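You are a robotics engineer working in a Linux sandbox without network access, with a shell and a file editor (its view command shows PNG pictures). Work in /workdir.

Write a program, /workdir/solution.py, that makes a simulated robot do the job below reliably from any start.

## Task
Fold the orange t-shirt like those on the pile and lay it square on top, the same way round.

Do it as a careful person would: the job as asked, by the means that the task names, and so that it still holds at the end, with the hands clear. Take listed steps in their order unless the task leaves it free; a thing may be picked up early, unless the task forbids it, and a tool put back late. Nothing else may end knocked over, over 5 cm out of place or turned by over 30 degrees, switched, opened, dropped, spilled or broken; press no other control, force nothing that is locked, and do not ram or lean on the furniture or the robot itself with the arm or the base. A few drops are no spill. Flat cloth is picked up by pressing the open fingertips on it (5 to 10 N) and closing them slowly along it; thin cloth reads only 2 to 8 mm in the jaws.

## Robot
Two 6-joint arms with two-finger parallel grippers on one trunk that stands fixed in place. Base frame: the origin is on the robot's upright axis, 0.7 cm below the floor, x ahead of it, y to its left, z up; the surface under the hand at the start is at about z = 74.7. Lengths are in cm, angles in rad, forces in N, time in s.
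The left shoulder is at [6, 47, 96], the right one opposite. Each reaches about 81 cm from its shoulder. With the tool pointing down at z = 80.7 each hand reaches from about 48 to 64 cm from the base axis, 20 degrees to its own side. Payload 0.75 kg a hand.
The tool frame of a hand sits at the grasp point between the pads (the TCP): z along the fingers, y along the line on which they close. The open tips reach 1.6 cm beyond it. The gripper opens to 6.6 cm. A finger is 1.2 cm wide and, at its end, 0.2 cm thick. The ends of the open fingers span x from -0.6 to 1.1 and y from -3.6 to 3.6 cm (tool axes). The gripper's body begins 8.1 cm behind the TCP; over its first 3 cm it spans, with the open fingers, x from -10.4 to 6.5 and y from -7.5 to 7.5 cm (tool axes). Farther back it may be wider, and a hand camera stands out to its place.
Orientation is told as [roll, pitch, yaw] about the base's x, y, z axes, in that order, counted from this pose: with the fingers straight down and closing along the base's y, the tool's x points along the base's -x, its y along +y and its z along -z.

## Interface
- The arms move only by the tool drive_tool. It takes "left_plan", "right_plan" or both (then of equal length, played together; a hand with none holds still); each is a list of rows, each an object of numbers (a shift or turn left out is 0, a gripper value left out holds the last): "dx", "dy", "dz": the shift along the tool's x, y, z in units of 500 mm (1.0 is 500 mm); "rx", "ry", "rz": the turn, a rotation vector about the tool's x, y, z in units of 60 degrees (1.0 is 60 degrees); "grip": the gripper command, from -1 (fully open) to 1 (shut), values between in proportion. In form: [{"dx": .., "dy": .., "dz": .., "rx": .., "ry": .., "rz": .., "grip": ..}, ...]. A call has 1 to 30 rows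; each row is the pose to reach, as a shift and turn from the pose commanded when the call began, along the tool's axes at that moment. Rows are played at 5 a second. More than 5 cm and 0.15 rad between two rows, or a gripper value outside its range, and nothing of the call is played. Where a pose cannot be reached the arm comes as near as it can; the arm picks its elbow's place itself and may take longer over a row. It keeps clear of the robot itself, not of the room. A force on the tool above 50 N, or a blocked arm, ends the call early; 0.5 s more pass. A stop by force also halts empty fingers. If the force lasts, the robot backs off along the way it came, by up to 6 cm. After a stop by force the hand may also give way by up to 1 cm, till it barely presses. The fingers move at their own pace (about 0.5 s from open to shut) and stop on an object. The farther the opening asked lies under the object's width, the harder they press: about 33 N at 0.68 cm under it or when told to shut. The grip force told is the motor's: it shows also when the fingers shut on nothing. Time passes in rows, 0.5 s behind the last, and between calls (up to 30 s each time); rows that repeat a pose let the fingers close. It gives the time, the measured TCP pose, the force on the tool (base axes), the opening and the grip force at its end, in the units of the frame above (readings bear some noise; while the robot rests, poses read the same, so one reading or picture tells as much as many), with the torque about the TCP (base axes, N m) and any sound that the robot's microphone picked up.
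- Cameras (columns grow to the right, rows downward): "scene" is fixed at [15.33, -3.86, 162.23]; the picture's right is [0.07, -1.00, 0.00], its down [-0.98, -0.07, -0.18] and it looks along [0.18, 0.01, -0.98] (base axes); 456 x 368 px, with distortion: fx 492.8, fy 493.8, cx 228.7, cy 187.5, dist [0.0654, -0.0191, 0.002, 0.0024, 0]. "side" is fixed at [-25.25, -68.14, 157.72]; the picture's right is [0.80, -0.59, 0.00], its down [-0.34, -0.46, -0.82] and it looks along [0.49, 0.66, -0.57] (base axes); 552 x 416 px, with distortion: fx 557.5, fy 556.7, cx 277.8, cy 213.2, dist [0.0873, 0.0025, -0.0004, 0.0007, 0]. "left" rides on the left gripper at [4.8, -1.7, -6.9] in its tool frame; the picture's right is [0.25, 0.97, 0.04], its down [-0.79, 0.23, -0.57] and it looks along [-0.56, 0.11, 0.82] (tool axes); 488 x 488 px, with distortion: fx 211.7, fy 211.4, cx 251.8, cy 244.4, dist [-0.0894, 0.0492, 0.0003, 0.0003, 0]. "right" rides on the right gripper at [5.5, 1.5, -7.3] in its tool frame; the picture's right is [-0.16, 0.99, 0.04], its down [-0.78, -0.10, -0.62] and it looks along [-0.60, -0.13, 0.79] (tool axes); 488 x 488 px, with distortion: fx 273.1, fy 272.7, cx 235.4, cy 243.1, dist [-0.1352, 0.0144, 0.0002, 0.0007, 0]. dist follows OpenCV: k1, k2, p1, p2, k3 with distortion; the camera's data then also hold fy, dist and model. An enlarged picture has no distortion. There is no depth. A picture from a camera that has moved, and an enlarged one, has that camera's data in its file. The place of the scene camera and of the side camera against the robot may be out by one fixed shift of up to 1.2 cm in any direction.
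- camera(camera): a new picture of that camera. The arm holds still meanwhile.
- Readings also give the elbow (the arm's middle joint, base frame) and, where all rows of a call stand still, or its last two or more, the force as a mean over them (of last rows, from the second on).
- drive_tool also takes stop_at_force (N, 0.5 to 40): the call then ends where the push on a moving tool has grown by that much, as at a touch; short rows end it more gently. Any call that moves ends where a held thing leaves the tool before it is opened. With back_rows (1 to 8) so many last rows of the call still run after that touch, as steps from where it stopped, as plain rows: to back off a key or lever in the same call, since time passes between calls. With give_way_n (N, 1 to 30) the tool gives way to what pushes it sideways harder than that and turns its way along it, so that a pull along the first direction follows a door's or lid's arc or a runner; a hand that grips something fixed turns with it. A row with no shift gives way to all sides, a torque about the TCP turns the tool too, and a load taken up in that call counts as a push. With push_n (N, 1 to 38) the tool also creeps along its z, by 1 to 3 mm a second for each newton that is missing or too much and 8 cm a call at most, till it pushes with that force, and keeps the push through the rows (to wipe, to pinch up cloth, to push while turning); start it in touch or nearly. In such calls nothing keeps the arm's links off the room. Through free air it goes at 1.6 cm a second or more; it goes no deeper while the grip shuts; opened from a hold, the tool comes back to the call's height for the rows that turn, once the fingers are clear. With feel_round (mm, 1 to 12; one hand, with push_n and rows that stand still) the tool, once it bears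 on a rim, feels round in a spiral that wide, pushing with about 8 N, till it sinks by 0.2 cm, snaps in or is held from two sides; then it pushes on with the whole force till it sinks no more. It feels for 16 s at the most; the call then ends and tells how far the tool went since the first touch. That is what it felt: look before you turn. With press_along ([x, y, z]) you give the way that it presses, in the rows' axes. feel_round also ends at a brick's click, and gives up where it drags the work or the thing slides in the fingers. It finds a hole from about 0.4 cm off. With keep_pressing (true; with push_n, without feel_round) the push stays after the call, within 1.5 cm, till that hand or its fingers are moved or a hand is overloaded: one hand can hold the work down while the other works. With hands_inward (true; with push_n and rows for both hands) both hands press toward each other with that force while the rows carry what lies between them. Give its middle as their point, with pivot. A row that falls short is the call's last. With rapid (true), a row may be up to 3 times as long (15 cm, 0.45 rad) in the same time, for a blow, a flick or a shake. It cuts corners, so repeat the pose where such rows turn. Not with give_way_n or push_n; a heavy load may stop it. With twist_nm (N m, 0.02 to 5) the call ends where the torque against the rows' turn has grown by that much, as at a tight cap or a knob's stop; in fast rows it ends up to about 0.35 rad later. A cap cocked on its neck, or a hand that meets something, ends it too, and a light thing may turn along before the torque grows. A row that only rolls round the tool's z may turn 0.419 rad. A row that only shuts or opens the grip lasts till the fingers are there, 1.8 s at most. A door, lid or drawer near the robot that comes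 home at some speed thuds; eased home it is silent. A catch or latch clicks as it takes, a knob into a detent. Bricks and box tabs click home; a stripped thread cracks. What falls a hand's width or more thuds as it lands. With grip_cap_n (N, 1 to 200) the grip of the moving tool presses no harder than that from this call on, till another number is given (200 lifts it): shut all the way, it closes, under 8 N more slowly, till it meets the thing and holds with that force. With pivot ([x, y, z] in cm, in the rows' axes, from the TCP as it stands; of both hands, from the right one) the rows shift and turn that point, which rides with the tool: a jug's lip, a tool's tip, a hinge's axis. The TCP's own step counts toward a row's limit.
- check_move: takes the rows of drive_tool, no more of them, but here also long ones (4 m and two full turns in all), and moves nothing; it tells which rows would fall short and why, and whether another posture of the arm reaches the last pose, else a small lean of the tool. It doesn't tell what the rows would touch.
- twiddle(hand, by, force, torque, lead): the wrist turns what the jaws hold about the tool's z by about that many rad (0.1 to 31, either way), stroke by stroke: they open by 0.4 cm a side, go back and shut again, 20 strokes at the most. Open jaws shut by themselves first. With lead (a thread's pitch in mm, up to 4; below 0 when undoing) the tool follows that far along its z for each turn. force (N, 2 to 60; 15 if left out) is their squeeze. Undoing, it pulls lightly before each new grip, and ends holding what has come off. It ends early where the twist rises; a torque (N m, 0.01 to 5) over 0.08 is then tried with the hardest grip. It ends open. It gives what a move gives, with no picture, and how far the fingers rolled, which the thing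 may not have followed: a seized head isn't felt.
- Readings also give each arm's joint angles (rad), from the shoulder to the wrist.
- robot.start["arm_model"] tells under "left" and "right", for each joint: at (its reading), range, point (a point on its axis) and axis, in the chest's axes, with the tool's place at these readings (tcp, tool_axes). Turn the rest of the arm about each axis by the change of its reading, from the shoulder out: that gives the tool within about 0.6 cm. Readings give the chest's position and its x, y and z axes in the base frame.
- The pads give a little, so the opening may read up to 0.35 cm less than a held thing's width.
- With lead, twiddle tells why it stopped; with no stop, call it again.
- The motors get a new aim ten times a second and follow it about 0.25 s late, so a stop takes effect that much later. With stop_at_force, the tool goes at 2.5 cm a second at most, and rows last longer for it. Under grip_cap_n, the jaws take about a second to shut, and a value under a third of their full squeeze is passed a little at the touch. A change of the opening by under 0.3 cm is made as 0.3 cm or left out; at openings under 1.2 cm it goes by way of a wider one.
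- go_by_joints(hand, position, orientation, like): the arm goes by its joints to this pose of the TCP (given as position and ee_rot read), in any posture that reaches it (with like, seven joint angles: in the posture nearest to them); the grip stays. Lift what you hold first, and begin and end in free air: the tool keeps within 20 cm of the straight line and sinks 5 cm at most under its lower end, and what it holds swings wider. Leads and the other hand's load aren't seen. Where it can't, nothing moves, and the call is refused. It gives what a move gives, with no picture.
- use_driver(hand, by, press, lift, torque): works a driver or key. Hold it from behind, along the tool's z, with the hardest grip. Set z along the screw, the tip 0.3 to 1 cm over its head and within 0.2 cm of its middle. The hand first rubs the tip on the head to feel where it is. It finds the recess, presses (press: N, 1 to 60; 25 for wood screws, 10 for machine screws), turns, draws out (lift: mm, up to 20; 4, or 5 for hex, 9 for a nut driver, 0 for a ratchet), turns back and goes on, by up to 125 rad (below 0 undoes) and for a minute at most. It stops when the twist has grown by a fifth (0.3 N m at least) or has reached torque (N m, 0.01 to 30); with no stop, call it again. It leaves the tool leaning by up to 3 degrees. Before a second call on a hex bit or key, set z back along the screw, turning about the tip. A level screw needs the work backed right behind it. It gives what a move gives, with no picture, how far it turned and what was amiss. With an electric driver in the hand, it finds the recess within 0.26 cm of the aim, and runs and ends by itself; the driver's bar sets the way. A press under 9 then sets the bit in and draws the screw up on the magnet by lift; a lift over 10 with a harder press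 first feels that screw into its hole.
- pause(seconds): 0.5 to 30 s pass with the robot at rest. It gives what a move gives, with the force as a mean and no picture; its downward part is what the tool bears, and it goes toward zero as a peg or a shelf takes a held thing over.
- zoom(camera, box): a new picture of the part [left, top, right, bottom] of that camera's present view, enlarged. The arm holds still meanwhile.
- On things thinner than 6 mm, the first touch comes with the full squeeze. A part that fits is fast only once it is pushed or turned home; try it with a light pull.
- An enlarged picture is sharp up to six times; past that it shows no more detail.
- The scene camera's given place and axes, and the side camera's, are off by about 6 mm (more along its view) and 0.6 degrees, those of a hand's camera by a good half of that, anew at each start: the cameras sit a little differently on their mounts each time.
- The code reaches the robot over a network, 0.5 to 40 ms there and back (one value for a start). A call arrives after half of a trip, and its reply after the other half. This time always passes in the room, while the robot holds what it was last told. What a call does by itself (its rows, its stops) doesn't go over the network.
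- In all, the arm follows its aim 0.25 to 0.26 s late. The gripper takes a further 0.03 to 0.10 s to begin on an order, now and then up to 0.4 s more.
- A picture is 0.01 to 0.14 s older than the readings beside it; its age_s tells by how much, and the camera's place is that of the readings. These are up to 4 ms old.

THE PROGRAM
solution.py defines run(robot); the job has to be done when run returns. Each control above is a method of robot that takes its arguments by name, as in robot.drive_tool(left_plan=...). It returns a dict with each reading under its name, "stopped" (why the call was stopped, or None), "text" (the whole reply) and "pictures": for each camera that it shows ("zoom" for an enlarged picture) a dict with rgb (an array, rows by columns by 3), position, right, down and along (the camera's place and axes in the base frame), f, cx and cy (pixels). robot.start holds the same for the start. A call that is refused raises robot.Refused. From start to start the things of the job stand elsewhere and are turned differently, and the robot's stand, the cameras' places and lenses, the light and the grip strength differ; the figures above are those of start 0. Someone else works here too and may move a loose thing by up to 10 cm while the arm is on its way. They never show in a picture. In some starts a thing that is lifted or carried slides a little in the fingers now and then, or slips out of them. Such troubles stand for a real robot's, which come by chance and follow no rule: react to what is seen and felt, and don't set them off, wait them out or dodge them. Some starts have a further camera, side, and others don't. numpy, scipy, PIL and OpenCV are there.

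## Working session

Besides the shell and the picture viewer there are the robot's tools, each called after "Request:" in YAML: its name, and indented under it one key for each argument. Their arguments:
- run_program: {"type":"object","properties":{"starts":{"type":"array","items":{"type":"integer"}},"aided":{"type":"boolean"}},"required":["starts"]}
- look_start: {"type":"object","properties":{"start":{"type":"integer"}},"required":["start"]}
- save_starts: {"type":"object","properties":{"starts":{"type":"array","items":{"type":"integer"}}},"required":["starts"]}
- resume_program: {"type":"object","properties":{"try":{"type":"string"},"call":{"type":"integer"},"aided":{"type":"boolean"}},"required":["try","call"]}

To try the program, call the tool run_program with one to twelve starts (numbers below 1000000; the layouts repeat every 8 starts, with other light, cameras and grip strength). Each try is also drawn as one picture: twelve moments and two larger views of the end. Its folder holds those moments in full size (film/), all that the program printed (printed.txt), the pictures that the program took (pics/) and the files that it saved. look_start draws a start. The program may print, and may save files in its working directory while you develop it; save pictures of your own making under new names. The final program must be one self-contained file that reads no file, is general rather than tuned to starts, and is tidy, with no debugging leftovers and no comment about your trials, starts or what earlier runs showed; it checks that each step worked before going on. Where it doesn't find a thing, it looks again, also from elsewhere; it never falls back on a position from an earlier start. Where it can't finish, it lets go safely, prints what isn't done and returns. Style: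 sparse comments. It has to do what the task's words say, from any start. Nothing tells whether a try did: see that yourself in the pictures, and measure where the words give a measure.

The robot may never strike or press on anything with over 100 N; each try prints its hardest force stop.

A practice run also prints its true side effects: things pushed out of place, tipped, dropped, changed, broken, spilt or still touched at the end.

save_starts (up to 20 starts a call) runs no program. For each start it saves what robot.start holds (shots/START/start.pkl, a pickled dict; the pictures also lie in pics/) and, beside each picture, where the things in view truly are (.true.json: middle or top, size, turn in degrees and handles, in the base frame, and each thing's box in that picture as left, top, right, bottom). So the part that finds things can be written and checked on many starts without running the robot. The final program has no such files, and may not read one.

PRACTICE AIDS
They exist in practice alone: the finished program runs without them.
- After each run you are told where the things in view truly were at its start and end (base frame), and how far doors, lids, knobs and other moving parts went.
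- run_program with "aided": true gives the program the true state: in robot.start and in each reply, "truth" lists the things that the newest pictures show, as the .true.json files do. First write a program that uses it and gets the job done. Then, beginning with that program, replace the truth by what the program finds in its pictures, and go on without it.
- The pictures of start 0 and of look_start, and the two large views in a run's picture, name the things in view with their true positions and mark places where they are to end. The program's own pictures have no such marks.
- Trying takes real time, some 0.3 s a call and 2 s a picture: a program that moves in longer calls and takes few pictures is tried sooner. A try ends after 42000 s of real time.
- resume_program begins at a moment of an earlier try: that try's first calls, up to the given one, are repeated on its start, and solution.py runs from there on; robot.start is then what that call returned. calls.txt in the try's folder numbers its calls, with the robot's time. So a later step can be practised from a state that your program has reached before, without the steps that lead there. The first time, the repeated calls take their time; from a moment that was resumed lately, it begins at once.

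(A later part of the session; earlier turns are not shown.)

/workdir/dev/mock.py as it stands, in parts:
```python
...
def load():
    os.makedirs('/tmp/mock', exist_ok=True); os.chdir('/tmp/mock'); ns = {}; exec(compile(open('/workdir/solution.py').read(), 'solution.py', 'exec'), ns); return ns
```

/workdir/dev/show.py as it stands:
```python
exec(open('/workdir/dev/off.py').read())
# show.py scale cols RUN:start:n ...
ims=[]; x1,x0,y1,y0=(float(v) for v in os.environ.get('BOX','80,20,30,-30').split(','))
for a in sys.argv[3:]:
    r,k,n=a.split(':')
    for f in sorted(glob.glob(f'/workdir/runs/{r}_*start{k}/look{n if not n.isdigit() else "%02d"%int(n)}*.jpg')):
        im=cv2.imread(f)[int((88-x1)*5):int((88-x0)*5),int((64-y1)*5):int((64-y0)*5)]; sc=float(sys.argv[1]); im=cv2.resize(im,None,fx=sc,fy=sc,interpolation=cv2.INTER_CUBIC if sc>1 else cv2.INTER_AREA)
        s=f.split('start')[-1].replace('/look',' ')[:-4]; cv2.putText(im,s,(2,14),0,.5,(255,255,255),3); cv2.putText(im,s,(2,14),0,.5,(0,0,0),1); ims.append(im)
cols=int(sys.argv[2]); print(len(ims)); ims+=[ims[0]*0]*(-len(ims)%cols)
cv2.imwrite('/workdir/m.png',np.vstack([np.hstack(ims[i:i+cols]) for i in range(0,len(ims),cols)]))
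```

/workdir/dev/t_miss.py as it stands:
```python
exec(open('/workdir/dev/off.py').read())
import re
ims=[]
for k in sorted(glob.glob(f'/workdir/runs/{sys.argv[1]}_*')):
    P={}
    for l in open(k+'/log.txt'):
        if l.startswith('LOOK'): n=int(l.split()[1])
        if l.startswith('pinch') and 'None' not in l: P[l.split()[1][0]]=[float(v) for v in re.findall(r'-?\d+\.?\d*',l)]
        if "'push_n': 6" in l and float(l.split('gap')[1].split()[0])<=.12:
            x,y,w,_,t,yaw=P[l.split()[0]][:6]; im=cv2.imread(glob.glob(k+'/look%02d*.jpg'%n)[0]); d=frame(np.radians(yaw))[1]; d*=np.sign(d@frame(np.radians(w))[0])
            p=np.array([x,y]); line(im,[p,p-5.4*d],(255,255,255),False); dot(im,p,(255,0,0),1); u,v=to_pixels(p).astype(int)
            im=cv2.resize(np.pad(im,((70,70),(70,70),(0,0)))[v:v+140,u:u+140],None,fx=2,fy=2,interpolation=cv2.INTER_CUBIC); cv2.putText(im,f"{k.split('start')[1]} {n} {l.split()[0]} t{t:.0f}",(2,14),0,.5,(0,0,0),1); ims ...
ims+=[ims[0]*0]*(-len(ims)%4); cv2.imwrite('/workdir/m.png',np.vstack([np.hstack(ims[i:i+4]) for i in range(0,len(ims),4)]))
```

```bash
cd /workdir/dev; cat t_sl.py; cat off.py; python3 - <<'F'
import json,glob
for f in sorted(glob.glob('/workdir/shots/[015]/pics/*scene.true.json'))[:3]:
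    d=json.load(open(f)); 
    for t in (d if isinstance(d,list) else d.get('things',d)): print(str(t)[:420])
F
```

```text
import sys,glob,re,numpy as np
rows=[]
for r in sys.argv[1:]:
  for k in sorted(glob.glob(f'/workdir/runs/{r}_*')):
    seq=[]; var='-'; pend=None
    for l in open(k+'/log.txt'):
        w=l.split()
        if l.startswith('VAR'): var=int(w[1])%2
        if l.startswith('table z'): z=float(w[2])
        if l.startswith('DO '): seq.append({'loosen':'L','lay_taut':'C','open_out':'H'}.get(w[1],w[1][0]))
        if l.startswith('SETBACK'): seq.append('!')
        if l.startswith('LOOK') and w[2]=='across': seq.append('X')
        if l.startswith(' snap hung'): hung=np.array(re.findall(r'-?\d+\.\d+',l),float)[:15].reshape(5,3)
        if l.startswith('LOOK') and seq and seq[-1] in 'HX' and (w[2]=='face' or w[2]=='open' and seq[-1]=='X') and 'None' not in l:
            P=np.array(re.findall(r'-?\d+\.\d+',l),float)[:15].reshape(5,3); m=P[:2,:2].mean(0); d=P[4,:2]-m; L=np.linalg.norm(d); d/=L
            st=''
            for c in sorted(P[2:4],key=lambda p:-p[1]):
                q=abs(np.cross(np.r_[d,0],np.r_[c[:2]-m,0])[2]); st+=' %s%2.0f'%('O' if q>21.8 else 'T' if c[2]-z>.35 else 'U',q)
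            rows.append((''.join(seq[-2:]),var,r,k.split('start')[1],w[1],st,'neck x %.1f z %.1f'%(P[4,0],P[4,2]-z),'hung: neck %.1f above, cuffs'%(hung[4,2]-z),[(round(c[0]-hung[4,0]),round(c[1])) for c in sorted(hung[2:4].tolist(),key=lambda p:-p[1])]))
for r in sorted(rows,key=lambda r:(r[0],str(r[1]))): print(*r)
import os,sys,glob; os.makedirs('/tmp/mock',exist_ok=True); os.chdir('/tmp/mock')
for _f in ('motion','vision','scene','shirt','job'): exec(compile(open(f'/workdir/dev/{_f}.py').read(),_f+'.py','exec'))
def load_views(d):
    V=[]
    for tiles,tool,e in d['views']:
        v=View([{**t,'rgb':cv2.imdecode(t['rgb'],1)} for t in tiles],tool); v.error=e; V.append(v)
    return V
def load_look(f,full=False):
    d=pickle.load(open(f,'rb')); p=d['pile']; d['pile']=Block(p['centre'],p['angle'],p['length'],p['width'],p['height'])
    if full:
        V=load_views(d); top=polygon(d['table'])
        for v in V: v.classify(d['z'],top)
        s=Sight(V,d['z'],top,d['pile'])
    else:
        s=Sight.__new__(Sight); s.mask=np.unpackbits(d['mask']).reshape(GRID.shape[:2])>0; s.area=area(s.mask)
        s.depth=blur(ndimage.distance_transform_edt(s.mask)-ndimage.distance_transform_edt(~s.mask),.3)/SCALE
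    d['im']=cv2.imread(f[:-3]+'jpg'); d['tee']=next((t for t in d['truth'] if 'own_corners' in t),None)
    if not full:
        c=chroma(d['im'][...,::-1]); s.green=morph((c[...,0]<-.02)&(c[...,1]>.2),cv2.MORPH_CLOSE,.6)&s.mask
    return s,d
def line(im,pts,col,closed=True): cv2.polylines(im,[np.round(to_pixels(pts)*16).astype('i4')],closed,col,1,cv2.LINE_AA,4)
def dot(im,p,col,r=2): cv2.circle(im,tuple(np.round(to_pixels(p[:2])).astype(int).tolist()),r,col,-1)
def sheet(ims,cols,sc=1,box=(52,-26)):
    ims=[cv2.resize(i[30:360,(64-box[0])*5:(64-box[1])*5],None,fx=sc,fy=sc,interpolation=cv2.INTER_AREA if sc<1 else cv2.INTER_CUBIC) for i in ims]; ims+=[ims[0]*0]*(-len(ims)%cols)
    cv2.imwrite('/workdir/m.png',np.vstack([np.hstack(ims[i:i+cols]) for i in range(0,len(ims),cols)]))
def text(im,s,row=0): cv2.putText(im,s,(66,48+18*row),0,.55,(255,255,255),3); cv2.putText(im,s,(66,48+18*row),0,.55,(0,0,0),1)
{'name': 'orange t-shirt', 'centre': [36.0, -4.8, 77.7], 'corners': [[29.8, -14.2, 75.1], [40.2, -15.7, 75.6], [42.5, 3.0, 74.8], [28.3, 6.5, 76.4]], 'top_z': 84.2, 'own_corners': [[29.8, -14.2, 75.1], [33.1, -11.2, 75.5], [38.4, -14.7, 74.8], [31.3, 5.5, 74.8]], 'lies_open': 0.2, 'neck': [42.5, -12.8, 74.9], 'box': [165, 108, 302, 214]}
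{'name': 'folded orange t-shirt', 'centre': [49.4, -36.4, 79.6], 'corners': [[36.4, -32.2, 80.6], [44.8, -49.2, 80.6], [62.5, -40.8, 80.6], [56.5, -23.2, 79.8]], 'top_z': 80.7, 'box': [345, 34, 462, 166]}
{'name': 'folded orange t-shirt', 'centre': [49.6, -36.9, 77.6], 'corners': [[36.5, -33.0, 78.6], [45.3, -49.8, 78.5], [62.8, -41.2, 78.5], [56.4, -23.6, 78.0]], 'top_z': 78.7, 'box': [345, 72, 461, 167]}
{'name': 'folded orange t-shirt', 'centre': [49.8, -36.1, 75.7], 'corners': [[37.0, -31.6, 76.6], [44.9, -48.8, 76.5], [62.7, -40.9, 76.6], [57.1, -23.2, 76.1]], 'top_z': 76.7, 'box': [339, 59, 400, 167]}
{'name': 'orange t-shirt', 'centre': [43.9, 1.9, 77.3], 'corners': [[32.5, 8.2, 75.8], [42.5, -13.1, 75.9], [56.1, 3.0, 75.3], [39.3, 14.9, 75.4]], 'top_z': 82.8, 'own_corners': [[42.5, -13.1, 75.9], [45.7, -8.1, 75.0], [44.4, -4.9, 74.8], [36.4, 12.9, 74.8]], 'lies_open': 0.23, 'neck': [54.6, 3.9, 75.9], 'box': [149, 209, 297, 368]}
{'name': 'folded orange t-shirt', 'centre': [48.4, -26.4, 79.7], 'corners': [[35.0, -28.8, 80.6], [50.9, -40.1, 80.6], [63.4, -26.1, 79.9], [45.6, -13.1, 80.7]], 'top_z': 80.8, 'box': [27, 356, 156, 377]}
{'name': 'folded orange t-shirt', 'centre': [48.0, -26.9, 77.6], 'corners': [[34.6, -29.5, 78.6], [50.8, -40.5, 78.5], [62.9, -26.3, 78.0], [45.0, -13.6, 78.6]], 'top_z': 78.7, 'box': [28, 355, 151, 369]}
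{'name': 'folded orange t-shirt', 'centre': [48.8, -26.7, 75.7], 'corners': [[35.4, -28.7, 76.6], [51.0, -40.3, 76.6], [63.7, -26.7, 76.1], [46.4, -13.3, 76.7]], 'top_z': 76.7, 'box': [153, 363, 162, 375]}
{'name': 'orange t-shirt', 'centre': [46.9, 9.9, 76.9], 'corners': [[39.5, 1.8, 76.1], [55.1, 3.2, 75.8], [60.1, 11.7, 74.5], [37.9, 21.7, 74.8]], 'top_z': 84.3, 'own_corners': [[41.6, 13.6, 74.0], [47.7, 13.1, 75.9], [52.2, 4.0, 73.9], [41.3, 17.0, 73.9]], 'lies_open': 0.2, 'neck': [58.8, 10.7, 74.0], 'box': [168, 77, 309, 199]}
{'name': 'folded orange t-shirt', 'centre': [53.8, -19.7, 78.7], 'corners': [[44.0, -10.3, 79.8], [44.0, -29.2, 79.7], [63.6, -29.6, 79.7], [66.0, -11.1, 79.0]], 'top_z': 79.9, 'box': [369, 68, 476, 207]}
{'name': 'folded orange t-shirt', 'centre': [53.7, -20.3, 76.7], 'corners': [[43.7, -11.0, 77.7], [44.1, -30.0, 77.6], [63.6, -30.0, 77.6], [65.7, -11.5, 77.1]], 'top_z': 77.8, 'box': [380, 200, 407, 208]}
{'name': 'folded orange t-shirt', 'centre': [54.3, -19.7, 74.8], 'corners': [[44.8, -10.0, 75.8], [44.3, -28.9, 75.7], [63.7, -29.8, 75.7], [66.6, -11.4, 75.2]], 'top_z': 75.8, 'box': [363, 76, 388, 173]}
```

```bash
cd /workdir/dev; python3 t_sl.py 041 | cut -c1-110
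```

```text
!H 1 041 86 14  U13 T19 neck x 72.3 z 0.1 hung: neck 6.6 above, cuffs [(-4, 19), (0, -14)]
!H 1 041 86 18  U15 T18 neck x 74.2 z 0.1 hung: neck 5.4 above, cuffs [(0, 18), (6, -15)]
CH 0 041 81 10  O25 O23 neck x 73.0 z -0.1 hung: neck 4.5 above, cuffs [(2, 18), (1, -20)]
CH 0 041 82 27  O25 T19 neck x 75.5 z 0.1 hung: neck 3.5 above, cuffs [(3, 20), (2, -15)]
CH 0 041 82 37  O23 T20 neck x 75.0 z 0.1 hung: neck 3.9 above, cuffs [(2, 21), (0, -17)]
CH 0 041 87 13  O23 U20 neck x 72.1 z -0.0 hung: neck 4.1 above, cuffs [(4, 16), (3, -21)]
CH 0 041 88 8  T20 T18 neck x 73.3 z 0.2 hung: neck 3.1 above, cuffs [(4, 18), (4, -16)]
CH 0 041 88 21  O24 T20 neck x 72.6 z 0.2 hung: neck 4.2 above, cuffs [(1, 14), (-2, -17)]
CH 0 041 91 7  O26 T17 neck x 72.8 z 0.2 hung: neck 4.9 above, cuffs [(5, 18), (5, -16)]
CH 0 041 91 25  O25 T15 neck x 73.2 z 0.2 hung: neck 4.4 above, cuffs [(4, 17), (4, -18)]
CH 1 041 80 31  O26 T19 neck x 73.1 z 0.2 hung: neck 3.5 above, cuffs [(2, 20), (0, -18)]
CH 1 041 83 9  O22 O23 neck x 72.4 z 0.2 hung: neck 4.6 above, cuffs [(3, 21), (5, -20)]
CH 1 041 86 8  O23 T19 neck x 72.3 z 0.3 hung: neck 4.5 above, cuffs [(3, 16), (0, -19)]
CH 1 041 95 13  O24 T21 neck x 74.7 z -0.0 hung: neck 2.0 above, cuffs [(1, 16), (4, -14)]
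CH 1 041 95 25  U13 O22 neck x 73.8 z -0.0 hung: neck 2.7 above, cuffs [(1, 19), (2, -16)]
HH 0 041 82 30  U15 T19 neck x 73.8 z 0.1 hung: neck 8.1 above, cuffs [(-4, 17), (3, -15)]
HH 0 041 82 33  U16 T21 neck x 69.9 z 0.1 hung: neck 9.7 above, cuffs [(-5, 17), (2, -15)]
HH 0 041 82 40  U16 T20 neck x 72.5 z 0.1 hung: neck 8.0 above, cuffs [(-1, 23), (2, -16)]
HH 0 041 84 24  U16 U19 neck x 73.5 z 0.1 hung: neck 7.0 above, cuffs [(-4, 19), (-1, -21)]
HH 1 041 95 16  T15 T21 neck x 72.1 z -0.0 hung: neck 7.6 above, cuffs [(-1, 18), (2, -17)]
HX 0 041 81 13  T14 O26 neck x 74.1 z 0.1 hung: neck 5.6 above, cuffs [(5, 14), (6, -14)]
HX 0 041 84 13  T14 T21 neck x 73.5 z 0.1 hung: neck 7.5 above, cuffs [(4, 17), (-2, -16)]
HX 0 041 87 16  O24 U18 neck x 73.2 z 0.1 hung: neck 5.6 above, cuffs [(9, 15), (-2, -18)]
HX 0 041 88 11  U16 T13 neck x 73.2 z 0.2 hung: neck 5.8 above, cuffs [(0, 17), (4, -12)]
HX 0 041 88 24  T17 U21 neck x 72.7 z 0.2 hung: neck 5.4 above, cuffs [(3, 18), (-2, -17)]
HX 0 041 91 10  U13 T17 neck x 72.3 z 0.3 hung: neck 7.6 above, cuffs [(0, 18), (5, -13)]
HX 0 041 91 28  U13 T15 neck x 73.0 z 0.2 hung: neck 6.4 above, cuffs [(-2, 18), (4, -12)]
HX 1 041 85 10  T16 O22 neck x 73.7 z 0.1 hung: neck 4.6 above, cuffs [(9, 17), (1, -17)]
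HX 1 041 86 11  U21 T16 neck x 72.5 z 0.1 hung: neck 5.1 above, cuffs [(4, 19), (2, -15)]
HX 1 041 95 28  T13 U19 neck x 73.6 z -0.0 hung: neck 5.5 above, cuffs [(2, 14), (-4, -13)]
LH 0 041 81 26  O25 O23 neck x 71.9 z 0.0 hung: neck 5.5 above, cuffs [(3, 20), (6, -15)]
LH 0 041 82 7  O22 O25 neck x 74.6 z 0.1 hung: neck 3.7 above, cuffs [(6, 18), (5, -16)]
LH 0 041 82 17  O24 T21 neck x 75.7 z 0.1 hung: neck 3.4 above, cuffs [(2, 18), (2, -17)]
LH 0 041 84 10  T20 O26 neck x 73.4 z 0.1 hung: neck 4.3 above, cuffs [(2, 17), (5, -17)]
LH 0 041 84 21  O24 O26 neck x 73.8 z 0.5 hung: neck 3.8 above, cuffs [(1, 18), (3, -18)]
LH 0 041 87 23  O25 O26 neck x 73.6 z -0.0 hung: neck 3.6 above, cuffs [(4, 18), (4, -19)]
LH 0 041 89 11  O25 O25 neck x 72.2 z 0.2 hung: neck 5.3 above, cuffs [(1, 18), (0, -25)]
LH 1 041 80 11  O24 T18 neck x 73.5 z 0.2 hung: neck 3.2 above, cuffs [(3, 21), (2, -16)]
LH 1 041 80 22  T18 T18 neck x 73.4 z 0.2 hung: neck 3.2 above, cuffs [(3, 18), (5, -17)]
LH 1 041 85 16  T21 O24 neck x 74.0 z 0.1 hung: neck 2.8 above, cuffs [(5, 18), (6, -19)]
LH 1 041 86 27  O24 U20 neck x 73.8 z 0.1 hung: neck 2.9 above, cuffs [(3, 17), (2, -17)]
```

```bash
cd /workdir/dev; BOX=78,44,30,-30 python3 show.py 1.25 4 041:82:28 041:82:38 041:80:32 041:95:14 041:82:18 041:80:12 041:80:23 041:85:17 041:86:28 041:83:10 041:81:13 041:84:13 041:87:16 041:88:11 041:88:24 041:91:10 041:91:28 041:85:10 041:86:11 041:95:28
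```

```text
20
```

View /workdir/m.png

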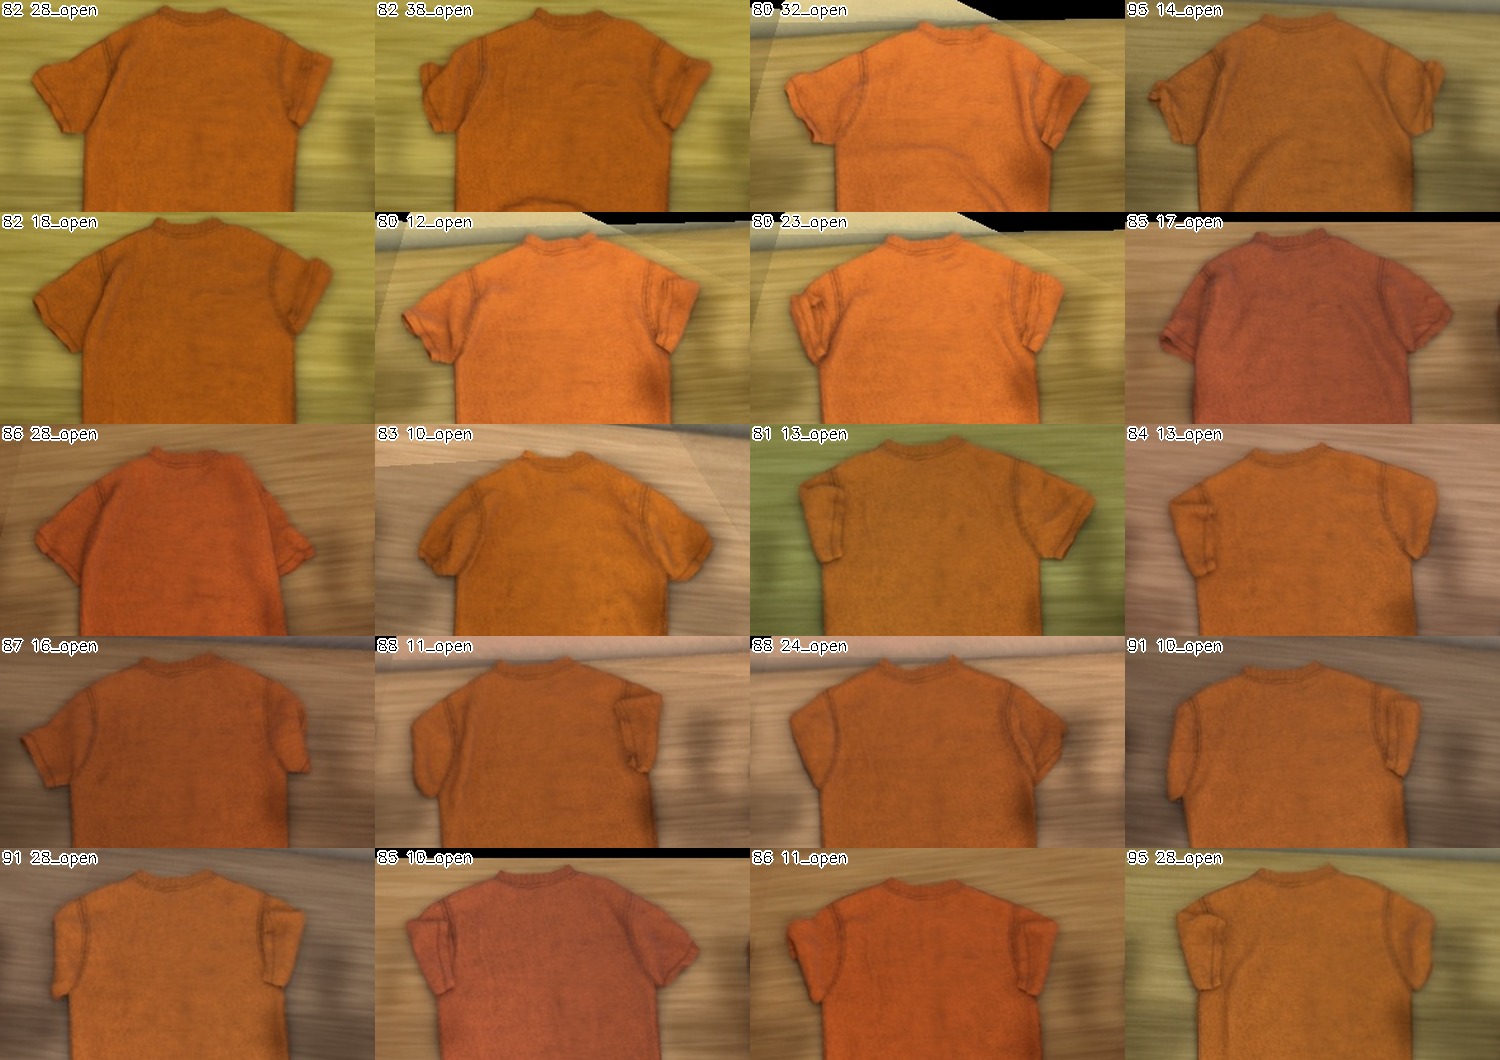

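```bash
cd /workdir/dev; for k in ../runs/041_*; do echo == ${k##*start}; grep -h "^fold side\|^half\|^strip\|^SETBACK\|^MISSED" $k/log.txt | sed 's/^half.*edge/  edge/; s/^strip.*widths/  widths/; s/middles.*//; s/fit.*//; s/\(\.[0-9]\)[0-9]*/\1/g; s/  */ /g' | cut -c1-120 | awk '/^fold side/{printf "%s %s %s |", $3, $4, $5; next} {print}'; done 2>&1 | head -120
```

```text
== 80
1 [[-16.5, 20.1], | edge [ 7.4 7.5 7.6 7.8 8.1 8.6 9. 9.2 9.3 9.6 9.8 10.1 10.4] 
-1 [[-12.5, -17.0], |MISSED
 edge [7.6 7.9 8. 8. 8.1 8.4 8.8 8.8 8.9 9. 9.1 9.2 9.5] 
-1 [[-9.5, -11.7], |MISSED
 edge [7.5 7.8 7.7 7.4 7.2 7.3 7.4 7.3 7. 6.8 6.5 6.2 6.1] 
-1 [[-14.5, -8.4], | widths [20. 21.4 22. 22.4 22.8 23.3 23.5 23.3 23.3 23.6 23.6 22.5 18.4] 
SETBACK the sides are not folded to width
1 [[-9.5, 18.0], | edge [ 4.4 4.9 5.6 6. 6.7 7.1 7.6 8.1 8.5 9.1 11.3 13. 13.9] 
SETBACK the first side is not folded straight
1 [[-13.5, 19.8], | edge [ 6.5 7.2 7.6 8.1 8.5 9. 9.3 9.7 10. 10.4 11.2 11.8 11.7] 
-1 [[-13.5, -17.3], | widths [12.2 13.3 14.3 15.2 15.7 16.4 17.1 17.9 18.7 19.4 20.5 22. 22.6] 
SETBACK the sides are not folded to width
== 81
1 [[-9.5, 16.2], | edge [7.2 7.5 7.8 8.4 8.6 8.8 8.9 9. 9.1 9.2 9.3 9.4 9.4] 
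-1 [[-18.5, -18.5], | widths [14. 14.5 15.1 15.8 16.5 16.9 17.3 17.7 17.9 18.3 18.5 20. 21.2] 
MISSED
SETBACK the shirt is not folded to size
1 [[-14.0, 19.6], | edge [7.9 8.2 8.4 8.7 8.9 9.1 9.2 9.4 9.6 9.9 9.7 9.7 9.7] 
-1 [[-13.5, -20.5], |MISSED
 edge [7.9 8.2 8.3 8.4 8.9 9.1 9.1 9.3 9.6 9.8 9.6 9.6 9.6] 
-1 [[-9.5, -16.8], | widths [15.9 16.6 16.9 17.4 18.1 18.4 18.8 19.1 19.5 19.8 20.1 20.6 20.8] 
MISSED
SETBACK the shirt is not folded to size
== 82
SETBACK the hem corners do not lie free
SETBACK a hand has no hold of the cloth
1 [[-18.5, 19.0], | edge [ 8.2 8.7 9. 9.3 9.5 9.7 10. 10.4 10.5 10.5 10.6 10.9 11.6] 
-1 [[-18.5, -14.7], | widths [ 3.8 12.2 14.8 15.2 15.1 14.7 13.7 13.1 16.2 19.5 16.1 14.1 13.7] 
SETBACK the sides are not folded to width
== 83
1 [[-9.5, 17.2], | edge [ 9.2 9.8 10.3 10.6 11.1 11.4 11.5 11.5 11.3 11.2 11.2 11.1 10.7] 
-1 [[-14.0, -19.9], | widths [15.7 16.8 17.6 18.4 19.4 20. 20.6 20.5 20.3 20.5 20.7 20.7 20.5] 
== 84
SETBACK a hand has no hold of the cloth
1 [[-9.5, 17.7], | edge [ 7. 7.3 7.6 8.1 8.4 8.9 9.5 9.6 10. 10.2 10.4 10.7 10.6] 
-1 [[-14.5, -17.2], |SETBACK an arm could not get to the cloth
1 [[-12.0, 17.1], | edge [ 7.2 7.6 8.1 8.5 8.8 9.2 9.5 9.9 10.2 10.5 10.9 11.2 11.8] 
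-1 [[-10.5, -16.6], | widths [14.6 15.2 16. 17.1 17.7 18.1 18.7 19.3 19.5 19.9 20.5 21.1 21.8] 
== 85
SETBACK a hand has no hold of the cloth
1 [[-10.0, 18.7], | edge [ 3.1 3.6 4. 4.3 4.8 5.7 6.8 7.9 9.2 10.3 11.2 11.8 12. ] 
SETBACK the first side is not folded straight
1 [[-9.5, 16.5], | edge [ 9.6 10. 10.5 10.7 10.7 10.9 11. 10.9 10.9 10.7 10.6 10.6 10.5] 
-1 [[-14.5, -17.6], | widths [16.1 17.2 17.7 18.3 18.6 18.7 18.9 19.1 19.1 19.1 19.2 19.7 19.5] 
MISSED
MISSED
== 86
1 [[-10.5, 19.6], |SETBACK a hand has no hold of the cloth
1 [[-9.5, 15.5], |SETBACK a hand has no hold of the cloth
1 [[-9.5, 17.0], |SETBACK a hand has no hold of the cloth
1 [[-11.0, 17.5], | edge [ 7.4 7.6 8.1 8.6 9. 9.2 9.5 9.7 9.6 9.8 10.1 10.2 9.9] 
-1 [[-13.5, -15.5], | widths [13.4 14.2 15.2 16.3 17.3 18.1 18.7 19.1 19.5 19.5 19.3 19.5 18.5] 
== 87
SETBACK a hand has no hold of the cloth
1 [[-11.5, 20.5], | edge [ 4.6 4.9 5.1 5.5 5.9 6.2 6.5 7.3 8.2 9.1 9.9 10.6 11. ] 
SETBACK the first side is not folded straight
1 [[-13.0, 20.5], | edge [ 7.3 7.6 7.8 8.2 8.6 8.8 9. 9.4 9.6 9.8 10. 10.4 10.5] 
-1 [[-18.5, -18.0], |MISSED
 edge [ 6.8 7.1 7.4 7.7 8.2 8.6 8.8 9.1 9.5 9.7 10. 10.4 10.6] 
-1 [[-14.0, -19.7], |MISSED
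 edge [ 6.9 7.3 7.6 8. 8.5 8.9 9.1 9.4 9.9 10.1 10.3 10.7 11. ] 
-1 [[-10.0, -16.1], |SETBACK a hand has no hold of the cloth
== 88
1 [[-9.5, 17.2], | edge [4.4 4.6 4.7 5.1 5.6 5.8 5.8 5.7 6.2 7.5 7.9 8.8 9. ] 
SETBACK the first side is not folded straight
1 [[-10.5, 18.6], | edge [ 6.1 6.4 6.5 6.7 7.2 7.6 8.1 8.6 8.9 9.3 9.5 9.8 10.8] 
-1 [[-14.5, -18.3], | widths [14. 15. 15.9 16.8 17.6 18.6 19.5 20.1 20.6 20.9 21.5 22. 24. ] 
SETBACK the sides are not folded to width
== 89
1 [[-11.5, 20.5], | edge [ 8.2 8.6 8.8 9.2 9.4 9.8 10.1 10.5 10.8 11. 11.2 11.3 11.3] 
-1 [[-14.5, -20.2], | widths [15.8 16.5 16.9 17.3 17.7 18.2 18.3 19. 19.2 19.8 20.3 20.8 21.3] 
== 91
1 [[-9.5, 15.8], | edge [10.5 11.1 11.4 11.8 11.9 12. 11.9 11.8 11.3 12. 13. 12. 13.2] 
SETBACK the first side is not folded straight
SETBACK an arm could not follow
SETBACK a hand has no hold of the cloth
1 [[-9.5, 16.3], | edge [10. 10.7 11.1 11.4 11.6 11.6 11.6 11.5 11.4 11.1 11.2 11.6 11.5] 
-1 [[-11.5, -15.3], | widths [16.8 17.8 18.7 19.5 20.3 20.6 20.9 21.1 21. 20.7 21.3 21.7 21.8] 
== 95
1 [[-10.5, 16.9], | edge [ 9. 9.4 10. 10.4 10.6 10.5 10.3 9.8 8.8 8.8 9.1 8.8 8.7] 
-1 [[-11.5, -17.6], |SETBACK an arm could not get to the cloth
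1 [[-9.5, 16.6], | edge [ 6.5 7. 7.6 8.1 8.7 9.5 10. 10. 10.5 10.6 10.5 11.1 11.4] 
-1 [[-14.0, -16.5], | widths [12.7 13.5 14.5 15.4 16. 17.2 17.9 18.3 18.9 19.1 19.3 20.6 22.1] 
```

```bash
cd /workdir/dev; for k in 84 95; do grep -B7 "^SETBACK an arm could not get" ../runs/041_start$k/log.txt | cut -c1-520; done; python3 t_miss.py 041 | cut -c1-150 | tail -32
```

```text
half [74.34  2.83] 4.608996501331286 edge [ 7.   7.3  7.6  8.1  8.4  8.9  9.5  9.6 10.  10.2 10.4 10.7 10.6] fit 0.8181818181818182 False
fold side -1 [[-14.5, -17.2], [-45.5, -13.1]] 8.233487789350056 [[61.2, -0.9], [29.6, -0.8]]
pinch right [ 61.27 -15.48] 95 [  0. -15.   5.]
pinch left [ 30.04 -13.88] 95 [  0. -34. -39.]
  r t335.3 (3s) cmd [ 60.6 -19.9  79. ] err [-0. -0. -0.] F [0.8 0.2 1.8] gap 5.04 
  l t335.3 (3s) cmd [ 26.8 -16.   78.9] err [-0. -0. -0.] F [ 0.3 -1.1  2.2] gap 4.99 
  ! None ["left hand out of reach, approached as far as the arm can: row 15 (row 15: the arm would meet the robot's body; short by 0.6 cm and 0.0 rad)"]
SETBACK an arm could not get to the cloth
half [73.49  1.08] 2.095622575410878 edge [ 9.   9.4 10.  10.4 10.6 10.5 10.3  9.8  8.8  8.8  9.1  8.8  8.7] fit 1.0 False
fold side -1 [[-11.5, -17.6], [-43.9, -12.7]] 8.933835309874613 [[63.1, -3.6], [30.0, -2.7]]
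pinch right [ 62.64 -16.92] 92 [  0. -17.   2.]
pinch left [ 30.08 -13.21] 92 [ -0. -31. -40.]
  r t407.4 (3s) cmd [ 61.5 -21.4  78.3] err [-0. -0. -0.] F [0.5 0.9 3. ] gap 4.92 
  l t407.4 (3s) cmd [ 26.7 -15.6  79.5] err [-0. -0. -0.] F [0.5 3.1 8.3] gap 4.97 
  ! None ["left hand out of reach, approached as far as the arm can: row 15 (row 15: the arm would meet the robot's body; short by 0.6 cm and 0.0 rad)"]
SETBACK an arm could not get to the cloth
```

```bash
cd /workdir/dev; cat t_miss.py | head -14; for k in 86 81; do echo == $k; awk '/^fold side/{n=0; buf=""} {if (n<40) {buf=buf "\n" substr($0,1,170); n++}} /^MISSED|^SETBACK a hand/{if (n<40) {print buf; n=99; c++; if (c>=1) exit}}' ../runs/041_start$k/log.txt; done
```

```text
exec(open('/workdir/dev/off.py').read())
import re
ims=[]
for k in sorted(glob.glob(f'/workdir/runs/{sys.argv[1]}_*')):
    P={}
    for l in open(k+'/log.txt'):
        if l.startswith('LOOK'): n=int(l.split()[1])
        if l.startswith('pinch') and 'None' not in l: P[l.split()[1][0]]=[float(v) for v in re.findall(r'-?\d+\.?\d*',l)]
        if "'push_n': 6" in l and float(l.split('gap')[1].split()[0])<=.12:
            x,y,w,_,t,yaw=P[l.split()[0]][:6]; im=cv2.imread(glob.glob(k+'/look%02d*.jpg'%n)[0]); d=frame(np.radians(yaw))[1]; d*=np.sign(d@frame(np.radians(w))[0])
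            p=np.array([x,y]); line(im,[p,p-5.4*d],(255,255,255),False); dot(im,p,(255,0,0),1); u,v=to_pixels(p).astype(int)
            im=cv2.resize(np.pad(im,((70,70),(70,70),(0,0)))[v:v+140,u:u+140],None,fx=2,fy=2,interpolation=cv2.INTER_CUBIC); cv2.putText(im,f"{k.split('start')[1]} {n} {l.split()[0]} t{t:.0f}",(2,14),0,.5,(0,0,0),1); ims.append(im)
ims+=[ims[0]*0]*(-len(ims)%4); cv2.imwrite('/workdir/m.png',np.vstack([np.hstack(ims[i:i+4]) for i in range(0,len(ims),4)]))
== 86

fold side 1 [[-10.5, 19.6], [-43.1, 13.1]] 8.75856802806389 [[62.7, 2.9], [29.1, 1.9]]
pinch left [61.14 20.27] -89 [ 0. -9.  1.]
pinch right [28.58 13.4 ] -89 [ -0. -29.  42.]
  l t262.9 (3s) cmd [60.7 24.8 79.1] err [-0.3  0.  -0.5] F [ 0.6 -0.4  2.1] gap 4.98 
  r t262.9 (3s) cmd [26.4 15.9 78.8] err [ 0.1 -0.4 -0.7] F [-0.2  0.9  2.3] gap 4.93 
  l t263.6 (4s) cmd [60.4 23.3 75.4] err [-0. -0. -0.] F [-12.9   5.2   3.3] gap 4.98 
  r t263.6 (4s) cmd [26.4 15.  76.7] err [-0. -0. -0.] F [1.7 5.8 0.9] gap 4.93 
  ! None ["right hand out of reach, approached as far as the arm can: row 1 (row 1: the arm would meet the robot's body; short by 1.8 cm and 0.0 rad)"]
  l t264.5 (7s) cmd [60.8 23.  75.6] err [-0. -0. -0.] F [-12.7   6.8   2.3] gap 4.98 
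  r t264.5 (7s) cmd [26.4 14.9 76.5] err [-0. -0. -0.] F [3.3 6.3 0.6] gap 4.93 
  ! None ["right hand out of reach, approached as far as the arm can: row 1 (row 1: the arm would meet the robot's body; short by 1.3 cm and 0.017 rad)"]
  l t267.0 (25s) cmd [60.8 20.5 75.6] err [ 0.8  0.2 -0.4] F [-12.6   8.6   7.4] gap 0.00 {'push_n': 6}
  r t267.0 (25s) cmd [28.1 13.1 76.5] err [-0.2  1.1 -1.6] F [-1.   1.4  3. ] gap 0.20 {'push_n': 6}
  l t268.7 (19s) cmd [60.9 20.5 84.9] err [-0.2  0.2 -2.3] F [ 6.9 -3.  -2.9] gap 4.48 
pinch left [61.15 18.67] -89 [ 0. -9.  1.]
  l t270.4 (21s) cmd [60.7 23.2 79.1] err [ 0.4 -0.6  0.1] F [ 3.2 -1.6  1.9] gap 4.98 
  l t271.2 (9s) cmd [60.4 21.7 75.7] err [-0.  -0.2 -0.2] F [-12.2   6.6   2.7] gap 4.98 
  l t271.9 (10s) cmd [60.8 21.3 76. ] err [ 0.1 -0.1 -0.4] F [-13.6   6.8   2.7] gap 4.98 
  l t274.4 (33s) cmd [60.8 18.8 76. ] err [ 0.7  0.1 -0.9] F [-13.9   8.    5.5] gap 0.00 {'push_n': 6}
SETBACK a hand has no hold of the cloth
== 81

fold side -1 [[-13.5, -20.5], [-44.1, -13.3]] 7.98555525631472 [[61.8, -1.9], [30.1, 0.1]]
pinch right [ 58.39 -23.04] 86 [ 0.  0. -4.]
pinch left [ 28.41 -13.46] 86 [ -0. -26. -44.]
  r t646.5 (3s) cmd [ 58.  -27.5  80.8] err [-0.3  0.  -0.7] F [1.5 1.8 3.5] gap 5.00 
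  l t646.5 (3s) cmd [ 26.1 -16.   80.5] err [ 0.   0.6 -0.9] F [ 1.8 -1.1  2.4] gap 5.00 
  r t647.2 (2s) cmd [ 58.5 -25.5  78.1] err [-0.6 -0.4 -1.2] F [-12.1  -4.4   1.9] gap 5.00 
  l t647.2 (2s) cmd [ 26.1 -15.1  78.1] err [ 0.2  0.3 -0.6] F [ 0.8 -1.8  2.9] gap 5.00 
  r t647.9 (5s) cmd [ 58.7 -25.1  78.6] err [-0.4 -0.6 -1.2] F [-12.5  -6.5   1.2] gap 5.00 
  l t647.9 (5s) cmd [ 26.1 -14.8  77.9] err [ 0.2  0.  -0.6] F [ 3.4 -7.   6.3] gap 5.00 
  r t650.5 (20s) cmd [ 58.9 -22.6  78.6] err [ 0.2 -0.9 -2.1] F [-11.9  -6.5   8.2] gap 0.30 {'push_n': 6}
  l t650.5 (20s) cmd [ 27.8 -13.   77.9] err [-1.4 -1.  -0.7] F [-3.2 -2.2  6.7] gap 0.00 {'push_n': 6}
  l t652.2 (15s) cmd [ 27.9 -13.1  87.7] err [-0.1  0.5 -3.8] F [-0.2 -1.9 -3.7] gap 4.54 
pinch left [ 28.53 -11.86] 86 [ -0. -26. -44.]
  l t653.9 (15s) cmd [ 26.1 -14.4  80.5] err [ 0.2 -0.  -1.5] F [ 0.8 -0.3  2.9] gap 4.83 
  l t654.6 (6s) cmd [ 26.1 -12.9  78.7] err [ 0.2 -0.4 -1.4] F [  3.5 -12.8   3. ] gap 4.83 
  l t655.3 (7s) cmd [ 26.1 -12.5  78.6] err [ 0.2 -0.3 -1.3] F [  3.3 -12.4   3.1] gap 4.83 
  l t657.8 (23s) cmd [ 27.8 -10.7  78.6] err [-1.2 -1.6 -1.4] F [-1.8 -9.7  5.5] gap 0.00 {'push_n': 6}
MISSED
```

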